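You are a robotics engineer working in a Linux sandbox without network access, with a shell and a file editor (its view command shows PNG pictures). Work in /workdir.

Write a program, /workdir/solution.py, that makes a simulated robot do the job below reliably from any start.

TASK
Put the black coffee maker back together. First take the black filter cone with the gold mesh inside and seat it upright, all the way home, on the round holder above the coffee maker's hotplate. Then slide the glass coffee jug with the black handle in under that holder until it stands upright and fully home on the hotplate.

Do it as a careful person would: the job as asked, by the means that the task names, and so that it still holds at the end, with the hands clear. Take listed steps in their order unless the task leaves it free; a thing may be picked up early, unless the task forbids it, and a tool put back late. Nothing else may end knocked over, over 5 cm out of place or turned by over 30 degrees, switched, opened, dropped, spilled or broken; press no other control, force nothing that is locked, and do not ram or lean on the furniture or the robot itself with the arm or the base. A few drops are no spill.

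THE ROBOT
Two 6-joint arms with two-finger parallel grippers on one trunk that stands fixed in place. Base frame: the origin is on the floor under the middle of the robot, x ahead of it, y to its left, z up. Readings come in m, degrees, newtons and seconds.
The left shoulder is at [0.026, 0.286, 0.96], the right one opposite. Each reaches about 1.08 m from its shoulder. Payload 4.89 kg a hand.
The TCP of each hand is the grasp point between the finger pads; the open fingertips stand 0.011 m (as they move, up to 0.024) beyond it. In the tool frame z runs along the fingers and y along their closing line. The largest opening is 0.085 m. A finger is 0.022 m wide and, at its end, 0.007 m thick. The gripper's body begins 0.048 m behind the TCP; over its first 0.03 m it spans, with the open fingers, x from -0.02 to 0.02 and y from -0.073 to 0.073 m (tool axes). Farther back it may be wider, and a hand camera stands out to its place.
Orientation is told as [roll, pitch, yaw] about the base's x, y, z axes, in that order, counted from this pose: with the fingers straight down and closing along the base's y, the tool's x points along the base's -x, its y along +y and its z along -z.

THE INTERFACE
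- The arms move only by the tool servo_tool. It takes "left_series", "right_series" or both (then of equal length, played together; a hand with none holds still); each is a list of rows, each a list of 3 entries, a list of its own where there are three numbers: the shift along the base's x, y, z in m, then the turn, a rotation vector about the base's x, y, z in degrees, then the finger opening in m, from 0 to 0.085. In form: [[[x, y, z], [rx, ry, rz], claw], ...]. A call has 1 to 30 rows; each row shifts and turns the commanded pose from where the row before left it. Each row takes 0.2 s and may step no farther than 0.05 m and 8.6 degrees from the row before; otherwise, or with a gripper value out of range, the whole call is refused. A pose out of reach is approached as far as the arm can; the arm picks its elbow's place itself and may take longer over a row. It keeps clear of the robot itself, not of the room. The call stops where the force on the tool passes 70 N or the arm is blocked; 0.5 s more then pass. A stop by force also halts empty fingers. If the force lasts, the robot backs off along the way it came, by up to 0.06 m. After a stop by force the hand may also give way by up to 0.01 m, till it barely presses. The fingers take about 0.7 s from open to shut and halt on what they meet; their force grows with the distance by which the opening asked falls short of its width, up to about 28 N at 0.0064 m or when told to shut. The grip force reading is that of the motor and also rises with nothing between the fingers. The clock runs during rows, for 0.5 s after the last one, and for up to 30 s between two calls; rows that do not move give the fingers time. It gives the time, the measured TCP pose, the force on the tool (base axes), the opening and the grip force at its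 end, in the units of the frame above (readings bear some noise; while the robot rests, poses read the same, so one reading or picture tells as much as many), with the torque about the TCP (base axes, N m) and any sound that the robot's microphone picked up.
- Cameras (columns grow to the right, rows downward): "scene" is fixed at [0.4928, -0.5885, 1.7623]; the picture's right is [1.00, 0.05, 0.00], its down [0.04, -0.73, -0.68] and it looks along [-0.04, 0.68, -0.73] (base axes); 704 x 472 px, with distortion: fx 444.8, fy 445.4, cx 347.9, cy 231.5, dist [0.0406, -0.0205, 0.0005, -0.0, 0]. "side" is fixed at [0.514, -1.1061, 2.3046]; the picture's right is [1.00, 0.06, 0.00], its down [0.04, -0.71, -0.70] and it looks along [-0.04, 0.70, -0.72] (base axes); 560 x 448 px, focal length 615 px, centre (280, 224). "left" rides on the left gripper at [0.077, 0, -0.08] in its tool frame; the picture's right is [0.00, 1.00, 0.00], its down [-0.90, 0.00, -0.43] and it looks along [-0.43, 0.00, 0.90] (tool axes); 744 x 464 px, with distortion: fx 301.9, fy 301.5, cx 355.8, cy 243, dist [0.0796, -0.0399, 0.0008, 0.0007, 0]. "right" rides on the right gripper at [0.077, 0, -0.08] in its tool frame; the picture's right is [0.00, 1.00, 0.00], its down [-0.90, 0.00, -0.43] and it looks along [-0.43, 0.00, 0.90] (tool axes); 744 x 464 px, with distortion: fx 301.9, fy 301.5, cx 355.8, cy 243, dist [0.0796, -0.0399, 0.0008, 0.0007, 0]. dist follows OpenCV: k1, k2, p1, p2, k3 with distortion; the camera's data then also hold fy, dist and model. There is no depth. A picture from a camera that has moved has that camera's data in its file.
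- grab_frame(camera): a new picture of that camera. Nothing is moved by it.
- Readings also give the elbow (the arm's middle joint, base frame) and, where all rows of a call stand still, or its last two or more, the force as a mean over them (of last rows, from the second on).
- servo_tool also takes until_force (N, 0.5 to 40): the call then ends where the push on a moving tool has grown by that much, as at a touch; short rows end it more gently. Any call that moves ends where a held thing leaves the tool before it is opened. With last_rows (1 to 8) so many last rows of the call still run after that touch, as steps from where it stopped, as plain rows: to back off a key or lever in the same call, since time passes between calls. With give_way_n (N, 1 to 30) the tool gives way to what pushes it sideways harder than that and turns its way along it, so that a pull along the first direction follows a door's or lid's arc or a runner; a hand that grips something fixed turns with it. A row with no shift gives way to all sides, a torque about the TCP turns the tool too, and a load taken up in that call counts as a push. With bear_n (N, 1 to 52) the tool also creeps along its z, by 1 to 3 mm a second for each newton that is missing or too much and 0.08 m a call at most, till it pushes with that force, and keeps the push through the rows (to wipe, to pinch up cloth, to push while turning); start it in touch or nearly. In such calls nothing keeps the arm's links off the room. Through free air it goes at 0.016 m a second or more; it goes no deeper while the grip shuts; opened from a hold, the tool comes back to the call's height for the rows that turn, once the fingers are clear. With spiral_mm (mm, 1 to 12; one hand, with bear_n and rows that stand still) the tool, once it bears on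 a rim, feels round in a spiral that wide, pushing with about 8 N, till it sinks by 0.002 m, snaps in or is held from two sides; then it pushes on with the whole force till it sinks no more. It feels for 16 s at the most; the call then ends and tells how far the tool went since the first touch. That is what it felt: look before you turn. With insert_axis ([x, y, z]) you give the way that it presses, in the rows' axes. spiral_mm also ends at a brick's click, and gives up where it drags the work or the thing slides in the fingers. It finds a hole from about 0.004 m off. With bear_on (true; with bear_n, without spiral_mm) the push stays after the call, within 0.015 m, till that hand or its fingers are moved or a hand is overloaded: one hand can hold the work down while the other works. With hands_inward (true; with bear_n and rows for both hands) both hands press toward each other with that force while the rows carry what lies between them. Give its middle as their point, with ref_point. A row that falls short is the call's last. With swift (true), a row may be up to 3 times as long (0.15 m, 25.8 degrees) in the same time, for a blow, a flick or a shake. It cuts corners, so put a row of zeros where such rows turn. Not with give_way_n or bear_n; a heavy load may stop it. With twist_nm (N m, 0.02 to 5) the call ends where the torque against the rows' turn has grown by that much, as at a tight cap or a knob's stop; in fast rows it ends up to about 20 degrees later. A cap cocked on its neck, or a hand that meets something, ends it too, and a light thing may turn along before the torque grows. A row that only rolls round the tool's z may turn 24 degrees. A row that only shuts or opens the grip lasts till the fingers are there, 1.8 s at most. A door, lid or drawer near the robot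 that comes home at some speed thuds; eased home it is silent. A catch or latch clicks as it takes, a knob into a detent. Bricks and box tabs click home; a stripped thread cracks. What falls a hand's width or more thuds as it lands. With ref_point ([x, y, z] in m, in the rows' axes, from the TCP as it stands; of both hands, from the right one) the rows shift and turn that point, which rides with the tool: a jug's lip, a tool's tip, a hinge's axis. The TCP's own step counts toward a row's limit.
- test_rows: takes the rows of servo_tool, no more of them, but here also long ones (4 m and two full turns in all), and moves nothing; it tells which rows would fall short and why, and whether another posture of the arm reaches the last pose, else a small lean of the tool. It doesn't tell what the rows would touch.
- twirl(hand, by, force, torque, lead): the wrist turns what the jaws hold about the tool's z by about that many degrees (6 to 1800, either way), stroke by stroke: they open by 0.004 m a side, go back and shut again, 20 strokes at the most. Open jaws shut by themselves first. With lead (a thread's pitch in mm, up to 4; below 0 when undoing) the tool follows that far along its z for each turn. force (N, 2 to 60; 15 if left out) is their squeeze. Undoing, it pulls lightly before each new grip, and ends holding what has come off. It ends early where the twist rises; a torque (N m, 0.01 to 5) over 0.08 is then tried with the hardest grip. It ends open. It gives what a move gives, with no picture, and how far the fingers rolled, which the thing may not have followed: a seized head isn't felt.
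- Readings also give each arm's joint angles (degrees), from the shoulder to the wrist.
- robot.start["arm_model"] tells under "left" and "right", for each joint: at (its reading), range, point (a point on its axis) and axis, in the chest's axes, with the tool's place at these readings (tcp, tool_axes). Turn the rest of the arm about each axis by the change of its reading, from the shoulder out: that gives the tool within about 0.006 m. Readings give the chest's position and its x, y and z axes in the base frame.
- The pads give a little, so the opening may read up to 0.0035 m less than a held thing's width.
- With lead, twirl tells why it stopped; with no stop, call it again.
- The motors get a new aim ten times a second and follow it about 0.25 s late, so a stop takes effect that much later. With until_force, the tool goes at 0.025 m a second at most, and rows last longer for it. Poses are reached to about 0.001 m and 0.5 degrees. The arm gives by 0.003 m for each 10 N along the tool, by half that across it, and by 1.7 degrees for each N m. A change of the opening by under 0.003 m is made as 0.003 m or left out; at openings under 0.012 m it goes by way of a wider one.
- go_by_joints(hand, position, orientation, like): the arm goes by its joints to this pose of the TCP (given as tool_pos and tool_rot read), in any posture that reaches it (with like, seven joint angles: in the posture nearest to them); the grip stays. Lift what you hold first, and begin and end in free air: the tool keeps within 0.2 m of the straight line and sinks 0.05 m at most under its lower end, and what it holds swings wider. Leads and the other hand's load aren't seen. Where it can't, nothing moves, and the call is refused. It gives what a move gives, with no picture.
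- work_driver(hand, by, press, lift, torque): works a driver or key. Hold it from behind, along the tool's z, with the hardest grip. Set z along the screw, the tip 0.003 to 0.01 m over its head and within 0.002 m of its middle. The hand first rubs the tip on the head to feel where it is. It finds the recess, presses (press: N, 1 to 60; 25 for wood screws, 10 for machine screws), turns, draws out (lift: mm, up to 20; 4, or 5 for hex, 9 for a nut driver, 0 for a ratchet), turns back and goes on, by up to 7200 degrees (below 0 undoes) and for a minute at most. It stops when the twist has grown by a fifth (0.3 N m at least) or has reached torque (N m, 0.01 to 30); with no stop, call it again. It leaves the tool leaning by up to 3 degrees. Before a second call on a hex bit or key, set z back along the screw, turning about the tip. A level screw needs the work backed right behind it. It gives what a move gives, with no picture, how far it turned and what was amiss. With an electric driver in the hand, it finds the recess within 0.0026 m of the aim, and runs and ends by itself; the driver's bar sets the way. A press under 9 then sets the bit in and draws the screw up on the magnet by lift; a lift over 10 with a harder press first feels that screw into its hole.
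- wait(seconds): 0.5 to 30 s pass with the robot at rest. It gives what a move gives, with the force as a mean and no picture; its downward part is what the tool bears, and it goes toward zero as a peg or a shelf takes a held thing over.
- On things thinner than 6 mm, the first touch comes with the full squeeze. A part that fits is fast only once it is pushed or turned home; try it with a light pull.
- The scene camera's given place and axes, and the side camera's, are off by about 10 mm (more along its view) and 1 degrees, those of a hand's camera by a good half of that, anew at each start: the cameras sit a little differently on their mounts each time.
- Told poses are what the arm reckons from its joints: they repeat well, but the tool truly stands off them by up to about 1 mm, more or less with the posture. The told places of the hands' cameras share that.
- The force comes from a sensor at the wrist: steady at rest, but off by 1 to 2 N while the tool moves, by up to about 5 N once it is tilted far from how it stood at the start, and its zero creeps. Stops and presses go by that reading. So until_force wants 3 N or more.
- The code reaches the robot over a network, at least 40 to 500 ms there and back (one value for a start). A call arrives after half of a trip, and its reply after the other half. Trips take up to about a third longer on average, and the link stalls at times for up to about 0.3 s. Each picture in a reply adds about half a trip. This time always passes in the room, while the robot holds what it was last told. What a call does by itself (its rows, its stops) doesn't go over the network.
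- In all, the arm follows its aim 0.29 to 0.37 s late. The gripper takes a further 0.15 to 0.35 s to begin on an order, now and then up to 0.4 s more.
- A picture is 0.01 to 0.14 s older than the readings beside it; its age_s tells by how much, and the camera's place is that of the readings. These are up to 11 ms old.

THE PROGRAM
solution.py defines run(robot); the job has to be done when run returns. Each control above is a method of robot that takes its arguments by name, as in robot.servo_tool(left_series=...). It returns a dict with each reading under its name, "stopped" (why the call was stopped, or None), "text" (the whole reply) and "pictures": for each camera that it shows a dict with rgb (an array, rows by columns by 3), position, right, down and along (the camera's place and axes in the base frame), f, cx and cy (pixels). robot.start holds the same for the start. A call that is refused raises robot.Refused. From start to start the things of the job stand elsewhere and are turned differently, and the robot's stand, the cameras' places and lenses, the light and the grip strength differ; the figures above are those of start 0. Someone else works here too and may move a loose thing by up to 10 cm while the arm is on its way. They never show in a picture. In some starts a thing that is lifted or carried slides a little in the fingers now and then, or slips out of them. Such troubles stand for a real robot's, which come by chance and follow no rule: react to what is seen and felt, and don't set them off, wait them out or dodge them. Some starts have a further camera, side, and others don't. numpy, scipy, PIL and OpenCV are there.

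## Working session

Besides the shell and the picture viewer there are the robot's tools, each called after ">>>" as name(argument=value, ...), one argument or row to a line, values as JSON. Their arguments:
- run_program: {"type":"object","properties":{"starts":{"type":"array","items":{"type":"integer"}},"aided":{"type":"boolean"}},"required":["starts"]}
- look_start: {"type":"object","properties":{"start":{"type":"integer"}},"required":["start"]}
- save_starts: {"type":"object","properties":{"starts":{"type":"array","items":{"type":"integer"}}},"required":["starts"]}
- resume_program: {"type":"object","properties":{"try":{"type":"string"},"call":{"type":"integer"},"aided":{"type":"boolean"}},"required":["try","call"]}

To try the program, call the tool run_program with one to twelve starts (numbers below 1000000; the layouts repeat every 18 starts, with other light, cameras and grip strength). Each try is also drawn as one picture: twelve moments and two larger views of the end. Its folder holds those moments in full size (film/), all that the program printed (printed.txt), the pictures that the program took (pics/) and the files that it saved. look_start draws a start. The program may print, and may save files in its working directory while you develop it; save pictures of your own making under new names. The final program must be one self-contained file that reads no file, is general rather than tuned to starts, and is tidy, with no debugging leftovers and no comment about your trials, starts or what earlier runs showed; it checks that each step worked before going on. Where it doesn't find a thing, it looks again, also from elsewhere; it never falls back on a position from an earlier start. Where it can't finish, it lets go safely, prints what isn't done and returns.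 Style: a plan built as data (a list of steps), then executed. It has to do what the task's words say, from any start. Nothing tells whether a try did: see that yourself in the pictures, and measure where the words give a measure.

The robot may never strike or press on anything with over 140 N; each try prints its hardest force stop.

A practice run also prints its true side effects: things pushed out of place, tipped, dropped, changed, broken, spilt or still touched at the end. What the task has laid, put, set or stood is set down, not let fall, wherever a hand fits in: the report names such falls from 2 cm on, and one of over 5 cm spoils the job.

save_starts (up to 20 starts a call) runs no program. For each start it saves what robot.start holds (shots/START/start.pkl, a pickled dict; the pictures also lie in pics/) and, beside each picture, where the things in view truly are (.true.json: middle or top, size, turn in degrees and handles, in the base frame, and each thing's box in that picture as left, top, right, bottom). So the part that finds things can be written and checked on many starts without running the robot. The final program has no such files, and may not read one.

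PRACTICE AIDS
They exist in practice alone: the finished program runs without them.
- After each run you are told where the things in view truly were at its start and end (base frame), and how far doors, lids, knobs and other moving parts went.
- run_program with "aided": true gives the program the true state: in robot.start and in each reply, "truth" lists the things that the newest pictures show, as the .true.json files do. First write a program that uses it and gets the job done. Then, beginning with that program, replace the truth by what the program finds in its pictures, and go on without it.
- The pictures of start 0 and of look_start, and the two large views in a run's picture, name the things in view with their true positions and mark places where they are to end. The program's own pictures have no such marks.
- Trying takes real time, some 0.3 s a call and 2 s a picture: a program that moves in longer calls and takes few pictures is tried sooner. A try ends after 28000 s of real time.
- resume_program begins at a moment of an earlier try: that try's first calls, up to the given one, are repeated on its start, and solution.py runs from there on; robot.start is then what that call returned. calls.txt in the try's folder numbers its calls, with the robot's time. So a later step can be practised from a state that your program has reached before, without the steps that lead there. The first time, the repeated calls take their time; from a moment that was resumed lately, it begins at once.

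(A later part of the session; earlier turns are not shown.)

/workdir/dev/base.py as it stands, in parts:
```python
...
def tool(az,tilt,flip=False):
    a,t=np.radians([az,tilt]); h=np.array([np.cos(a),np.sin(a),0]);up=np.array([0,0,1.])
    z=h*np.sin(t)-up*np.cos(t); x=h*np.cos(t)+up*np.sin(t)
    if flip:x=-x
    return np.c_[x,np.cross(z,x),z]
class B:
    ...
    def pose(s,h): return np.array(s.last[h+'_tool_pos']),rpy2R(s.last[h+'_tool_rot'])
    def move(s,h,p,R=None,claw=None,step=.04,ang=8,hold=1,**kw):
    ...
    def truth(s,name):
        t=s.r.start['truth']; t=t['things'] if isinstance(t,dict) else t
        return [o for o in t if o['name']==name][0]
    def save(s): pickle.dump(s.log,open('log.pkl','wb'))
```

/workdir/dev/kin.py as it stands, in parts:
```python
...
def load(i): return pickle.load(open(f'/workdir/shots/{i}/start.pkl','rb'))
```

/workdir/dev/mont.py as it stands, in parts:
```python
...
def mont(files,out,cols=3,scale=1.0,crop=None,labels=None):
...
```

View /workdir/dev/m1.png

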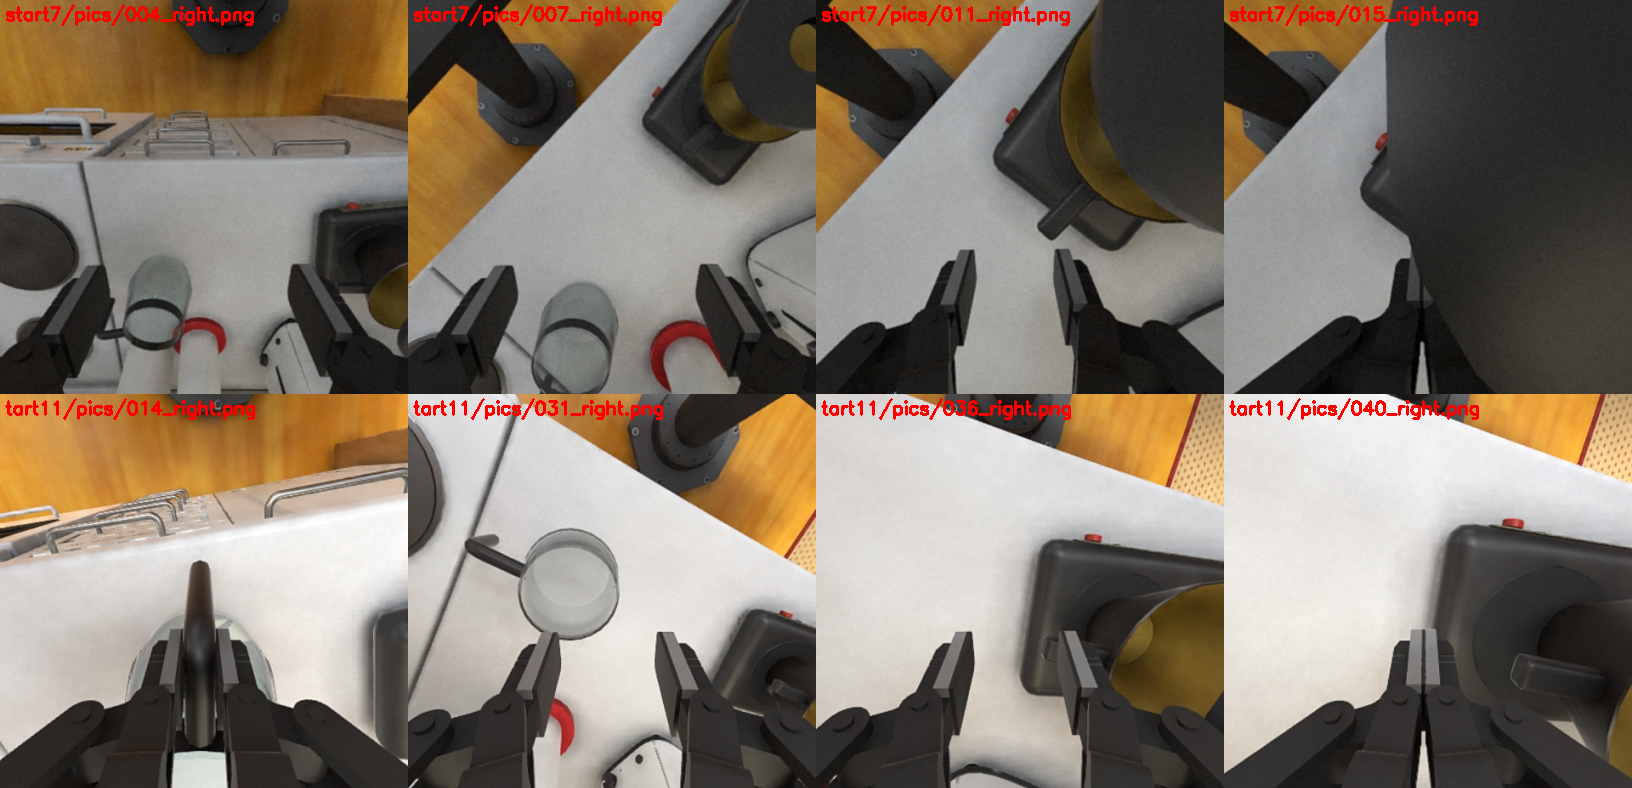

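```bash
cd /workdir; cat dev/base.py > solution.py; cat >> solution.py <<'E'
def run(robot):
    b=B(robot); b.show=lambda h:None
    def snap(h):
        o=robot.grab_frame(camera=h); b.log.append((h,o['pictures'][h],{k:v for k,v in b.last.items() if k!='pictures'}))
    H=np.array(b.truth('coffee maker filter seat')['top']);H[2]=0
    for h in ('left','right'): b.log.append((h,robot.start['pictures'][h],{k:v for k,v in robot.start.items() if k!='pictures'}))
    for p,T in [([-.2,.03,1.25],tool(0,15,True)),([-.2,-.02,1.16],tool(25,35,True)),([-.22,.05,1.18],tool(-25,45,True)),([-.2,0,1.1],tool(0,62,True))]:
        b.move('left',H+p,T); snap('left')
    b.move('left',H+[-.25,.1,1.3],tool(0,20,True))
    b.move('right',H+[-.2,-.3,1.28],tool(0,85,True)); snap('right')
    b.move('right',H+[-.2,-.5,1.28],tool(0,85,True)); snap('right')
    b.move('right',H+[-.17,-.3,1.22],tool(180,0)); snap('right')
    b.move('right',H+[-.12,-.13,1.2],tool(150,0)); snap('right')
    b.move('right',H+[-.09,-.13,1.2],tool(70,35)); snap('right')
    b.move('right',H+[0,-.15,1.17],tool(90,55)); snap('right')
    b.move('right',H+[0,-.15,1.09],tool(100,50)); snap('right')
    b.move('right',H+[-.03,-.2,1.14],tool(90,60))
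    b.move('left',H+[-.22,-.17,1.2],tool(0,70,True))
    for c in (.085,.05,.03,.014):
        b.move('right',b.pose('right')[0],claw=c,hold=5); snap('right'); snap('left')
    b.save()
E
```

```text
(no output)
```

>>> run_program(
  starts=[0,10,14],
  aided=true,
)

```text
start 0: the program ran to its end; ended at 51 s after 37 calls; force stops 0; side effects: none; picture: runs/005_start0/film.png
truly, at the start (base frame, m): permanent mesh coffee filter middle [0.548, 0.152, 0.988], turned -90.0 degrees; coffee maker filter seat top [0.548, 0.17, 1.098], turned -84.0 degrees; coffee jug middle [0.567, -0.215, 0.962], turned 104.0 degrees; coffee maker hotplate top [0.548, 0.17, 0.94], turned -84.0 degrees; coffee maker water tank middle [0.531, 0.329, 1.133], turned -84.0 degrees; microwave timer dial middle [0.633, -0.154, 1.529], turned to 0.0 degrees (shut 0.0, open 300.0); hood light button middle [0.566, -0.39, 1.476], slid to -0.0 (shut 0.0, open 0.003); microwave door middle [0.661, 0.081, 1.576], turned to 0.0 degrees (shut 0.0, open 100.0); microwave power dial middle [0.633, -0.154, 1.634], turned to 180.0 degrees (shut 0.0, open 180.0)
truly, at the end (base frame, m): permanent mesh coffee filter middle [0.548, 0.152, 0.988], turned -90.0 degrees; coffee maker filter seat top [0.548, 0.17, 1.098], turned -84.0 degrees; coffee jug middle [0.567, -0.215, 0.962], turned 104.0 degrees; coffee maker hotplate top [0.548, 0.17, 0.94], turned -84.0 degrees; coffee maker switch middle [0.468, 0.127, 0.921], slid to -0.0 (shut 0.0, open 0.003); kitchen roll middle [0.8, -0.125, 1.021], turned -90.0 degrees; toaster cancel button middle [0.768, 0.036, 0.936], slid to -0.0 (shut 0.0, open 0.002); kitchen roll holder middle [0.8, -0.125, 1.062], turned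 -90.0 degrees; coffee maker middle [0.54, 0.245, 1.077], turned -84.0 degrees; toaster lever middle [0.824, 0.103, 1.023], slid to -0.0 (shut 0.0, open 0.072); coffee maker water tank middle [0.531, 0.329, 1.133], turned -84.0 degrees; toaster browning dial middle [0.823, 0.012, 0.936], turned to 100.0 degrees (shut 0.0, open 250.0); toaster middle [0.834, 0.131, 0.99], turned -20.0 degrees; cutlery drawer middle [0.606, -0.16, 0.777], slid to 0.0 (shut 0.0, open 0.408); microwave timer dial middle [0.633, -0.154, 1.529], turned to 0.0 degrees (shut 0.0, open 300.0); kitchen roll middle [0.87, -0.24, 1.012], turned -90.0 degrees
truly, parts that move: microwave timer dial turns from 0 (shut) to 300 (open) degrees: 0 at the start, 0 to 0 on the way, 0 at the end; hood light button slides from 0 (shut) to 3 (open) mm: -0 at the start, -0 to -0 on the way, -0 at the end; microwave door turns from 0 (shut) to 100 (open) degrees: 0 at the start, 0 to 0 on the way, 0 at the end; microwave power dial turns from 0 (shut) to 180 (open) degrees: 180 at the start, 180 to 180 on the way, 180 at the end; coffee maker switch slides from 0 (shut) to 3 (open) mm: -0 at the start, -0 to -0 on the way, -0 at the end; toaster cancel button slides from 0 (shut) to 2 (open) mm: -0 at the start, -0 to -0 on the way, -0 at the end; toaster lever slides from 0 (shut) to 72 (open) mm: -0 at the start, -0 to -0 on the way, -0 at the end; toaster browning dial turns from 0 (shut) to 250 (open) degrees: 100 at the start, 100 to 100 on the way, 100 at the end

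start 10: the program ran to its end; ended at 44 s after 37 calls; force stops 0; side effects: none; picture: runs/005_start10/film.png
truly, at the start (base frame, m): permanent mesh coffee filter middle [0.648, 0.202, 0.988], turned -90.0 degrees; coffee maker filter seat top [0.648, 0.22, 1.098], turned -84.0 degrees; coffee jug middle [0.608, -0.024, 0.962], turned -166.0 degrees; coffee maker hotplate top [0.648, 0.22, 0.94], turned -84.0 degrees; coffee maker water tank middle [0.631, 0.379, 1.133], turned -84.0 degrees; microwave timer dial middle [0.733, -0.104, 1.529], turned to 0.0 degrees (shut 0.0, open 300.0)
truly, at the end (base frame, m): permanent mesh coffee filter middle [0.648, 0.202, 0.988], turned -90.0 degrees; coffee maker filter seat top [0.648, 0.22, 1.098], turned -84.0 degrees; coffee jug middle [0.608, -0.024, 0.962], turned -166.0 degrees; coffee maker hotplate top [0.648, 0.22, 0.94], turned -84.0 degrees; coffee maker switch middle [0.568, 0.177, 0.921], slid to -0.0 (shut 0.0, open 0.003); kitchen roll middle [0.9, -0.075, 1.021], turned -90.0 degrees; toaster cancel button middle [0.868, 0.086, 0.936], slid to -0.0 (shut 0.0, open 0.002); kitchen roll holder middle [0.9, -0.075, 1.062], turned -90.0 degrees; coffee maker middle [0.64, 0.295, 1.077], turned -84.0 degrees; toaster lever middle [0.924, 0.152, 1.023], slid to -0.0 (shut 0.0, open 0.072); coffee maker water tank middle [0.631, 0.379, 1.133], turned -84.0 degrees; toaster browning dial middle [0.923, 0.062, 0.936], turned to 100.0 degrees (shut 0.0, open 250.0); toaster middle [0.934, 0.181, 0.99], turned -20.0 degrees; cutlery drawer middle [0.706, -0.11, 0.777], slid to 0.0 (shut 0.0, open 0.408); microwave timer dial middle [0.733, -0.104, 1.529], turned to 0.0 degrees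 (shut 0.0, open 300.0); kitchen roll middle [0.97, -0.19, 1.012], turned -90.0 degrees
truly, parts that move: microwave timer dial turns from 0 (shut) to 300 (open) degrees: 0 at the start, 0 to 0 on the way, 0 at the end; coffee maker switch slides from 0 (shut) to 3 (open) mm: -0 at the start, -0 to -0 on the way, -0 at the end; hood light button slides from 0 (shut) to 3 (open) mm: -0 at the start, -0 to -0 on the way, -0 at the end; hood fan slider slides from 0 (shut) to 70 (open) mm: 0 at the start, 0 to 0 on the way, 0 at the end; toaster cancel button slides from 0 (shut) to 2 (open) mm: -0 at the start, -0 to -0 on the way, -0 at the end; toaster lever slides from 0 (shut) to 72 (open) mm: -0 at the start, -0 to -0 on the way, -0 at the end; microwave door turns from 0 (shut) to 100 (open) degrees: 0 at the start, 0 to 0 on the way, 0 at the end; toaster browning dial turns from 0 (shut) to 250 (open) degrees: 100 at the start, 100 to 100 on the way, 100 at the end

start 14: the program ran to its end; ended at 58 s after 37 calls; force stops 0; side effects: none; picture: runs/005_start14/film.png
truly, at the start (base frame, m): permanent mesh coffee filter middle [0.548, 0.202, 0.988], turned -90.0 degrees; coffee maker filter seat top [0.548, 0.22, 1.098], turned -84.0 degrees; coffee jug middle [0.518, -0.081, 0.962], turned 79.0 degrees; coffee maker hotplate top [0.548, 0.22, 0.94], turned -84.0 degrees; coffee maker water tank middle [0.531, 0.379, 1.133], turned -84.0 degrees; microwave timer dial middle [0.633, -0.104, 1.529], turned to 0.0 degrees (shut 0.0, open 300.0); hood light button middle [0.566, -0.34, 1.476], slid to -0.0 (shut 0.0, open 0.003); coffee maker middle [0.54, 0.295, 1.077], turned -84.0 degrees; microwave door middle [0.661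, 0.131, 1.576], turned to 0.0 degrees (shut 0.0, open 100.0); coffee maker switch middle [0.468, 0.177, 0.921], slid to -0.0 (shut 0.0, open 0.003)
truly, at the end (base frame, m): permanent mesh coffee filter middle [0.548, 0.202, 0.988], turned -90.0 degrees; coffee maker filter seat top [0.548, 0.22, 1.098], turned -84.0 degrees; coffee jug middle [0.518, -0.081, 0.962], turned 79.0 degrees; coffee maker hotplate top [0.548, 0.22, 0.94], turned -84.0 degrees; coffee maker switch middle [0.468, 0.177, 0.921], slid to -0.0 (shut 0.0, open 0.003); kitchen roll middle [0.8, -0.075, 1.021], turned -90.0 degrees; toaster cancel button middle [0.768, 0.086, 0.936], slid to -0.0 (shut 0.0, open 0.002); kitchen roll holder middle [0.8, -0.075, 1.062], turned -90.0 degrees; coffee maker middle [0.54, 0.295, 1.077], turned -84.0 degrees; toaster lever middle [0.824, 0.153, 1.023], slid to -0.0 (shut 0.0, open 0.072); coffee maker water tank middle [0.531, 0.379, 1.133], turned -84.0 degrees; toaster browning dial middle [0.823, 0.062, 0.936], turned to 100.0 degrees (shut 0.0, open 250.0); toaster middle [0.834, 0.181, 0.99], turned -20.0 degrees; cutlery drawer middle [0.606, -0.11, 0.777], slid to 0.0 (shut 0.0, open 0.408); microwave timer dial middle [0.633, -0.104, 1.529], turned to 0.0 degrees (shut 0.0, open 300.0); kitchen roll middle [0.87, -0.19, 1.012], turned -90.0 degrees
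truly, parts that move: microwave timer dial turns from 0 (shut) to 300 (open) degrees: 0 at the start, 0 to 0 on the way, 0 at the end; hood light button slides from 0 (shut) to 3 (open) mm: -0 at the start, -0 to -0 on the way, -0 at the end; microwave door turns from 0 (shut) to 100 (open) degrees: 0 at the start, 0 to 0 on the way, 0 at the end; coffee maker switch slides from 0 (shut) to 3 (open) mm: -0 at the start, -0 to -0 on the way, -0 at the end; hood fan slider slides from 0 (shut) to 70 (open) mm: 0 at the start, 0 to 0 on the way, 0 at the end; toaster cancel button slides from 0 (shut) to 2 (open) mm: -0 at the start, -0 to -0 on the way, -0 at the end; toaster lever slides from 0 (shut) to 72 (open) mm: -0 at the start, -0 to -0 on the way, -0 at the end; toaster browning dial turns from 0 (shut) to 250 (open) degrees: 100 at the start, 100 to 100 on the way, 100 at the end
```

```bash
cd /workdir; ls; ls dev runs; cat dev/cam.py dev/kin.py dev/base.py dev/mont.py
```

```text
dev
pics
runs
shots
solution.py
start0
dev:
ba.py
base.py
cam.py
d_left.npy
d_right.npy
kin.py
m1.png
m2.png
m3.png
mont.py
t1.py
t2.py

runs:
002_start0
003_start0
004_start1
004_start10
004_start11
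004_start12
004_start2
004_start3
004_start4
004_start5
004_start6
004_start7
004_start8
004_start9
005_start0
005_start10
005_start14
import numpy as np,cv2,json,pickle
from scipy.spatial.transform import Rotation as Rot
from scipy.optimize import least_squares
from scipy.ndimage import map_coordinates
MOUNT_P=np.array([0.077,0,-0.08])
class V:
    def __init__(s,p):
        s.rgb=p['rgb'];s.p0=np.array(p['position'],float)
        U,_,Vt=np.linalg.svd(np.c_[p['right'],p['down'],p['along']]);s.R0=U@Vt
        s.f=np.array([p['f'],p.get('fy',p['f'])]);s.c=np.array([p['cx'],p['cy']]);s.k=np.array(p.get('dist',[0]*5),float)
        s.set(np.zeros(6))
    def set(s,d):
        s.p=s.p0+s.R0@d[:3];s.R=s.R0@Rot.from_rotvec(d[3:]).as_matrix()
    def proj(s,P):
        q=(np.atleast_2d(P)-s.p)@s.R;x=q[:,0]/q[:,2];y=q[:,1]/q[:,2];r=x*x+y*y;k=s.k
        g=1+k[0]*r+k[1]*r*r+k[4]*r**3
        return np.c_[x*g+2*k[2]*x*y+k[3]*(r+2*x*x),y*g+k[2]*(r+2*y*y)+2*k[3]*x*y]*s.f+s.c
    def ray(s,uv):
        K=np.array([[s.f[0],0,s.c[0]],[0,s.f[1],s.c[1]],[0,0,1]])
        n=cv2.undistortPoints(np.array(uv,float).reshape(-1,1,2),K,s.k).reshape(-1,2)
        d=np.c_[n,np.ones(len(n))]@s.R.T;return d/np.linalg.norm(d,axis=1)[:,None]
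    def onz(s,uv,z):
        d=s.ray(uv);return s.p+d*((z-s.p[2])/d[:,2])[:,None]
def loadv(f):
    p=json.load(open(f[:-4]+'.json'));p['rgb']=cv2.imread(f)[:,:,::-1].copy();return V(p)
def tri(vs,uvs):
    A=np.zeros((3,3));b=np.zeros(3)
    for v,uv in zip(vs,uvs):
        d=v.ray([uv])[0];M=np.eye(3)-np.outer(d,d);A+=M;b+=M@v.p
    return np.linalg.solve(A,b)
def zoom(v,box,z,curves=(),gamma=0.6,grid=0):
    im=(255*(v.rgb[box[1]:box[3],box[0]:box[2],::-1]/255.)**gamma).astype(np.uint8)
    im=cv2.resize(im,None,fx=z,fy=z,interpolation=cv2.INTER_CUBIC)
    for c in curves:
        for u in (v.proj(c)-box[:2]+.5)*z-.5:
            if np.abs(u).max()<1e4: cv2.circle(im,(int(round(u[0])),int(round(u[1]))),1,(0,0,255),-1)
    if grid:
        for x in range(-(-box[0]//grid)*grid,box[2],grid):
            X=int((x-box[0]+.5)*z);cv2.line(im,(X,0),(X,8),(255,0,0));cv2.putText(im,str(x),(X-10,20),0,.4,(255,0,0))
        for y in range(-(-box[1]//grid)*grid,box[3],grid):
            Y=int((y-box[1]+.5)*z);cv2.line(im,(0,Y),(8,Y),(255,0,0));cv2.putText(im,str(y),(10,Y+4),0,.4,(255,0,0))
    return im
def circ(c,r,n=60):
    a=np.linspace(0,2*np.pi,n,endpoint=False);return np.array(c)+r*np.c_[np.cos(a),np.sin(a),0*a]
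def seg(a,b,n=12): return np.linspace(a,b,n)
import numpy as np,pickle
from scipy.spatial.transform import Rotation as Rot
R0=np.diag([-1.,1,-1])
def rpy2R(r): return Rot.from_euler('xyz',r,degrees=True).as_matrix()@R0
def R2rpy(R): return Rot.from_matrix(R@R0.T).as_euler('xyz',degrees=True)
class Arm:
    def __init__(s,start,hand):
        m=start['arm_model'][hand]; s.idx=[0,1,3,4,5,6]
        c=np.array(start['chest position'])
        s.at=np.array(m['at'])[s.idx]; s.rng=np.array(m['range'])[s.idx]
        s.pt=np.array(m['point'])[s.idx]+c; s.ax=np.array(m['axis'])[s.idx]; s.ax/=np.linalg.norm(s.ax,axis=1)[:,None]
        s.tcp=np.array(m['tcp'])+c; s.R=np.array(m['tool_axes']).T
    def fk(s,q):
        R=np.eye(3);t=np.zeros(3);P=[];A=[]
        for i in range(6):
            P.append(R@s.pt[i]+t);A.append(R@s.ax[i])
            Ri=Rot.from_rotvec(s.ax[i]*np.radians(q[i]-s.at[i])).as_matrix()
            t=t+R@(s.pt[i]-Ri@s.pt[i]);R=R@Ri
        return R@s.tcp+t,R@s.R,np.array(P),np.array(A)
    def ik(s,p,R,q,it=30):
        q=np.array(q,float)
        for _ in range(it):
            pp,RR,P,A=s.fk(q)
            e=np.r_[p-pp,Rot.from_matrix(R@RR.T).as_rotvec()]
            if np.linalg.norm(e)<1e-4: return q,True
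            J=np.vstack([np.cross(A,pp-P).T,A.T])
            d=J.T@np.linalg.solve(J@J.T+1e-5*np.eye(6),e)
            d*=min(1,0.3/np.abs(d).max())
            q+=np.degrees(d)
        return q,False
    def follow(s,q,p,R,n=20):
        p0,Ra,_,_=s.fk(q); rv=Rot.from_matrix(R@Ra.T).as_rotvec(); qs=[]
        for k in range(1,n+1):
            q,ok=s.ik(p0+(p-p0)*k/n,Rot.from_rotvec(rv*k/n).as_matrix()@Ra,q); qs.append(q)
        return np.array(qs),ok
def tool(az,tilt,flip=False):
    """fingers lean by tilt toward azimuth az; camera on that (upper) side, or lower side if flip"""
    a,t=np.radians([az,tilt]); h=np.array([np.cos(a),np.sin(a),0]);up=np.array([0,0,1.])
    z=h*np.sin(t)-up*np.cos(t); x=h*np.cos(t)+up*np.sin(t)
    if flip:x=-x
    return np.c_[x,np.cross(z,x),z]
def load(i): return pickle.load(open(f'/workdir/shots/{i}/start.pkl','rb'))
import numpy as np, pickle
from scipy.spatial.transform import Rotation as Rot
R0=np.diag([-1.,1,-1])
def rpy2R(r): return Rot.from_euler('xyz',r,degrees=True).as_matrix()@R0
def tool(az,tilt,flip=False):
    a,t=np.radians([az,tilt]); h=np.array([np.cos(a),np.sin(a),0]);up=np.array([0,0,1.])
    z=h*np.sin(t)-up*np.cos(t); x=h*np.cos(t)+up*np.sin(t)
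    if flip:x=-x
    return np.c_[x,np.cross(z,x),z]
class B:
    def __init__(s,robot):
        s.r=robot; s.last=robot.start; s.claw={'left':.085,'right':.085}; s.log=[]
    def pose(s,h): return np.array(s.last[h+'_tool_pos']),rpy2R(s.last[h+'_tool_rot'])
    def move(s,h,p,R=None,claw=None,step=.04,ang=8,hold=1,**kw):
        p0,Ra=s.pose(h)
        if R is None:R=Ra
        if claw is not None:s.claw[h]=claw
        d=np.array(p)-p0; rv=Rot.from_matrix(R@Ra.T).as_rotvec(degrees=True)
        n=int(max(1,np.ceil(np.linalg.norm(d)/step),np.ceil(np.linalg.norm(rv)/ang)))
        rows=[[list(d/n),list(rv/n),s.claw[h]]]*n+[[[0,0,0],[0,0,0],s.claw[h]]]*hold
        for i in range(0,len(rows),30):
            s.last=s.r.servo_tool(**{h+'_series':rows[i:i+30]},**kw)
            if s.last['stopped']: print('STOPPED',s.last['stopped']);break
        s.show(h)
        return s.last
    def show(s,h): print(h,s.last['clock'],[s.last[h+'_'+k] for k in ('tool_pos','tool_rot','force','moment','opening','gripper_force','joint angles')],list(s.last.get('pictures',{})))
    def snap(s,h):
        o=s.r.grab_frame(camera=h); s.log.append(o); return o
    def truth(s,name):
        t=s.r.start['truth']; t=t['things'] if isinstance(t,dict) else t
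        return [o for o in t if o['name']==name][0]
    def save(s): pickle.dump(s.log,open('log.pkl','wb'))
import cv2,numpy as np,sys
def mont(files,out,cols=3,scale=1.0,crop=None,labels=None):
    ims=[]
    for k,f in enumerate(files):
        im=cv2.imread(f) if isinstance(f,str) else f.copy()
        if crop: im=im[crop[1]:crop[3],crop[0]:crop[2]]
        im=cv2.resize(im,None,fx=scale,fy=scale,interpolation=cv2.INTER_CUBIC if scale>1 else cv2.INTER_AREA)
        if labels: cv2.putText(im,str(labels[k]),(5,20),0,0.6,(0,0,255),2)
        ims.append(im)
    h=max(i.shape[0] for i in ims);w=max(i.shape[1] for i in ims)
    rows=(len(ims)+cols-1)//cols
    M=np.zeros((rows*h,cols*w,3),np.uint8)
    for k,i in enumerate(ims): M[k//cols*h:k//cols*h+i.shape[0],k%cols*w:k%cols*w+i.shape[1]]=i
    cv2.imwrite(out,M)
```

```bash
cd /workdir; cat solution.py; ls runs/005_start0 runs/005_start0/pics; cat runs/004_start1/solution.py | sed -n 60,220p
```

```text
import numpy as np, pickle
from scipy.spatial.transform import Rotation as Rot
R0=np.diag([-1.,1,-1])
def rpy2R(r): return Rot.from_euler('xyz',r,degrees=True).as_matrix()@R0
def tool(az,tilt,flip=False):
    a,t=np.radians([az,tilt]); h=np.array([np.cos(a),np.sin(a),0]);up=np.array([0,0,1.])
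    z=h*np.sin(t)-up*np.cos(t); x=h*np.cos(t)+up*np.sin(t)
    if flip:x=-x
    return np.c_[x,np.cross(z,x),z]
class B:
    def __init__(s,robot):
        s.r=robot; s.last=robot.start; s.claw={'left':.085,'right':.085}; s.log=[]
    def pose(s,h): return np.array(s.last[h+'_tool_pos']),rpy2R(s.last[h+'_tool_rot'])
    def move(s,h,p,R=None,claw=None,step=.04,ang=8,hold=1,**kw):
        p0,Ra=s.pose(h)
        if R is None:R=Ra
        if claw is not None:s.claw[h]=claw
        d=np.array(p)-p0; rv=Rot.from_matrix(R@Ra.T).as_rotvec(degrees=True)
        n=int(max(1,np.ceil(np.linalg.norm(d)/step),np.ceil(np.linalg.norm(rv)/ang)))
        rows=[[list(d/n),list(rv/n),s.claw[h]]]*n+[[[0,0,0],[0,0,0],s.claw[h]]]*hold
        for i in range(0,len(rows),30):
            s.last=s.r.servo_tool(**{h+'_series':rows[i:i+30]},**kw)
            if s.last['stopped']: print('STOPPED',s.last['stopped']);break
        s.show(h)
        return s.last
    def show(s,h): print(h,s.last['clock'],[s.last[h+'_'+k] for k in ('tool_pos','tool_rot','force','moment','opening','gripper_force','joint angles')],list(s.last.get('pictures',{})))
    def snap(s,h):
        o=s.r.grab_frame(camera=h); s.log.append(o); return o
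    def truth(s,name):
        t=s.r.start['truth']; t=t['things'] if isinstance(t,dict) else t
        return [o for o in t if o['name']==name][0]
    def save(s): pickle.dump(s.log,open('log.pkl','wb'))
def run(robot):
    b=B(robot); b.show=lambda h:None
    def snap(h):
        o=robot.grab_frame(camera=h); b.log.append((h,o['pictures'][h],{k:v for k,v in b.last.items() if k!='pictures'}))
    H=np.array(b.truth('coffee maker filter seat')['top']);H[2]=0
    for h in ('left','right'): b.log.append((h,robot.start['pictures'][h],{k:v for k,v in robot.start.items() if k!='pictures'}))
    for p,T in [([-.2,.03,1.25],tool(0,15,True)),([-.2,-.02,1.16],tool(25,35,True)),([-.22,.05,1.18],tool(-25,45,True)),([-.2,0,1.1],tool(0,62,True))]:
        b.move('left',H+p,T); snap('left')
    b.move('left',H+[-.25,.1,1.3],tool(0,20,True))
    b.move('right',H+[-.2,-.3,1.28],tool(0,85,True)); snap('right')
    b.move('right',H+[-.2,-.5,1.28],tool(0,85,True)); snap('right')
    b.move('right',H+[-.17,-.3,1.22],tool(180,0)); snap('right')
    b.move('right',H+[-.12,-.13,1.2],tool(150,0)); snap('right')
    b.move('right',H+[-.09,-.13,1.2],tool(70,35)); snap('right')
    b.move('right',H+[0,-.15,1.17],tool(90,55)); snap('right')
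    b.move('right',H+[0,-.15,1.09],tool(100,50)); snap('right')
    b.move('right',H+[-.03,-.2,1.14],tool(90,60))
    b.move('left',H+[-.22,-.17,1.2],tool(0,70,True))
    for c in (.085,.05,.03,.014):
        b.move('right',b.pose('right')[0],claw=c,hold=5); snap('right'); snap('left')
    b.save()
runs/005_start0:
calls.txt
film
film.png
log.pkl
pics
printed.txt
solution.py

runs/005_start0/pics:
000_left.json
000_left.png
000_right.json
000_right.png
000_scene.json
000_scene.png
000_side.json
000_side.png
002_left.json
002_left.png
004_left.json
004_left.png
007_left.json
007_left.png
009_left.json
009_left.png
013_right.json
013_right.png
016_right.json
016_right.png
018_right.json
018_right.png
021_right.json
021_right.png
023_right.json
023_right.png
026_right.json
026_right.png
028_right.json
028_right.png
033_right.json
033_right.png
034_left.json
034_left.png
037_right.json
037_right.png
038_left.json
038_left.png
040_right.json
040_right.png
041_left.json
041_left.png
044_right.json
044_right.png
045_left.json
045_left.png
            if s.last['stopped']:return
    def grab(s,n,r,z,tilt,flip=False,claw=.045):
        for k in range(4):
            c,h,t=s.obj(n);T=tool(h+180,tilt,flip);G=c+r*U(h)+z*Z
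            if t>10: print('TIPPED',n,c,h,t);raise SystemError
            s.move('right',G-.08*T[:,2]+.03*Z,T,claw);s.move('right',G-.06*T[:,2])
            c2,h2,t=s.obj(n)
            if np.linalg.norm(c2-c)>.003: print('MOVED before',n,c,h,c2,h2);s.move('right',s.pose('right')[0]+.06*Z);continue
            s.move('right',G,step=.02);s.move('right',G,claw=0,hold=4)
            c2,h2,t=s.obj(n)
            if s.last['right_opening']>.01:break
            print('MISSED',n,c,h,c2,h2);s.move('right',G,claw=claw,hold=4);s.move('right',G-.08*T[:,2])
        s.held=n;s.rel0=s.rel1=None;s.tag='shut';s.show('right')
        return G,T,h
    def to(s,tag,c,**kw):
        s.go(tag,s.pose('right')[0]+c-s.obj(s.held,False)[0],**kw)
    def drop(s,back):
        s.held=None;p=s.pose('right')[0];s.move('right',p,claw=.045,hold=4);s.move('right',p+back)
class Lost(Exception):pass
F='permanent mesh coffee filter';JG='coffee jug'
def run(robot):
    b=A(robot);b.upd(robot.start)
    H=np.array(b.truth('coffee maker filter seat')['top']);H[2]=0
    b.move('left',np.array([.25,.36,1.33]))
    b.move('right',np.array([.42,-.12,1.22]))
    def stage():
        c,h,t=b.obj(JG);S=H+[.0,-.35,.9]
        if abs(wrap(h+90))<35 and c[1]<H[1]-.3:return
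        flip=abs(wrap(h-200))<40
        if not flip and wrap(h)>0: b.move('right',np.array([.45,-.12,1.2]),tool(220,0))
        G,T,h=b.grab(JG,.08,.12,0,flip)
        b.go('lift',G+.025*Z,step=.008)
        b.go('carry',S+.08*U(h)+.145*Z)
        turn=wrap(-90-h) if flip or wrap(h)<0 else -90-wrap(h)
        n=int(np.ceil(abs(turn)/30))
        for k in range(1,n+1):
            a=h+turn*k/n;b.go('turn',S+.08*U(a)+.145*Z,tool(a+180,0,flip))
        b.go('down',S+.08*U(-90)+.11*Z,step=.004,until_force=4)
        b.drop(.13*Z)
    def filt():
        b.move('right',H+[0,-.22,1.2],tool(135,20))
        G,T,h=b.grab(F,.082,.085,45,claw=.04)
        b.go('lift',G+.03*Z,step=.008)
        b.to('out',H+[0,-.135,.97],until_force=6)
        b.to('up',H+[0,-.135,1.118])
        b.to('adj',H+[0,-.135,1.118])
        b.to('over',H+[0,0,1.118],until_force=6)
        b.to('adj',H+[0,0,1.105],until_force=4)
        b.to('down',H+[0,0,1.09],step=.004,until_force=4)
        b.drop([0,-.1,.03])
    def jug():
        b.move('right',H+[0,-.4,1.2],tool(90,45))
        G,T,h=b.grab(JG,.092,.106,45)
        b.go('lift',G+.052*Z,step=.008)
        b.go('align',b.pose('right')[0],tool(90,45))
        b.to('before',H+[0,-.17,.953])
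        b.to('adj',H+[0,-.17,.953])
        b.to('in',H+[0,0,.953],until_force=6)
        b.to('down',H+[0,0,.93],step=.004,until_force=5)
        b.drop([0,-.1,.02])
    for f in(stage,filt,jug):
        for k in range(3):
            try: f();break
            except Lost:
                n=b.held;b.drop(np.array([0,0,0.]));robot.wait(seconds=2);print('AFTER',n,b.obj(n));b.move('right',b.pose('right')[0]+[0,-.06,.06])
            except SystemError: return
    print('END',b.obj(F),b.obj(JG),H)
```

```bash
cd /workdir/dev; cat > t3.py <<'E'
import pickle,cv2,numpy as np
from mont import mont
L=pickle.load(open('../runs/005_start0/log.pkl','rb'))
ims=[p['rgb'][:,:,::-1] for h,p,r in L]
mont(ims[2:14],'m1.png',3,0.85,labels=list(range(2,14)))
mont([ims[i] for i in (14,16,20,19)],'m2.png',2,1.2,labels=[14,16,20,19])
E
python t3.py
```

```text
(no output)
```

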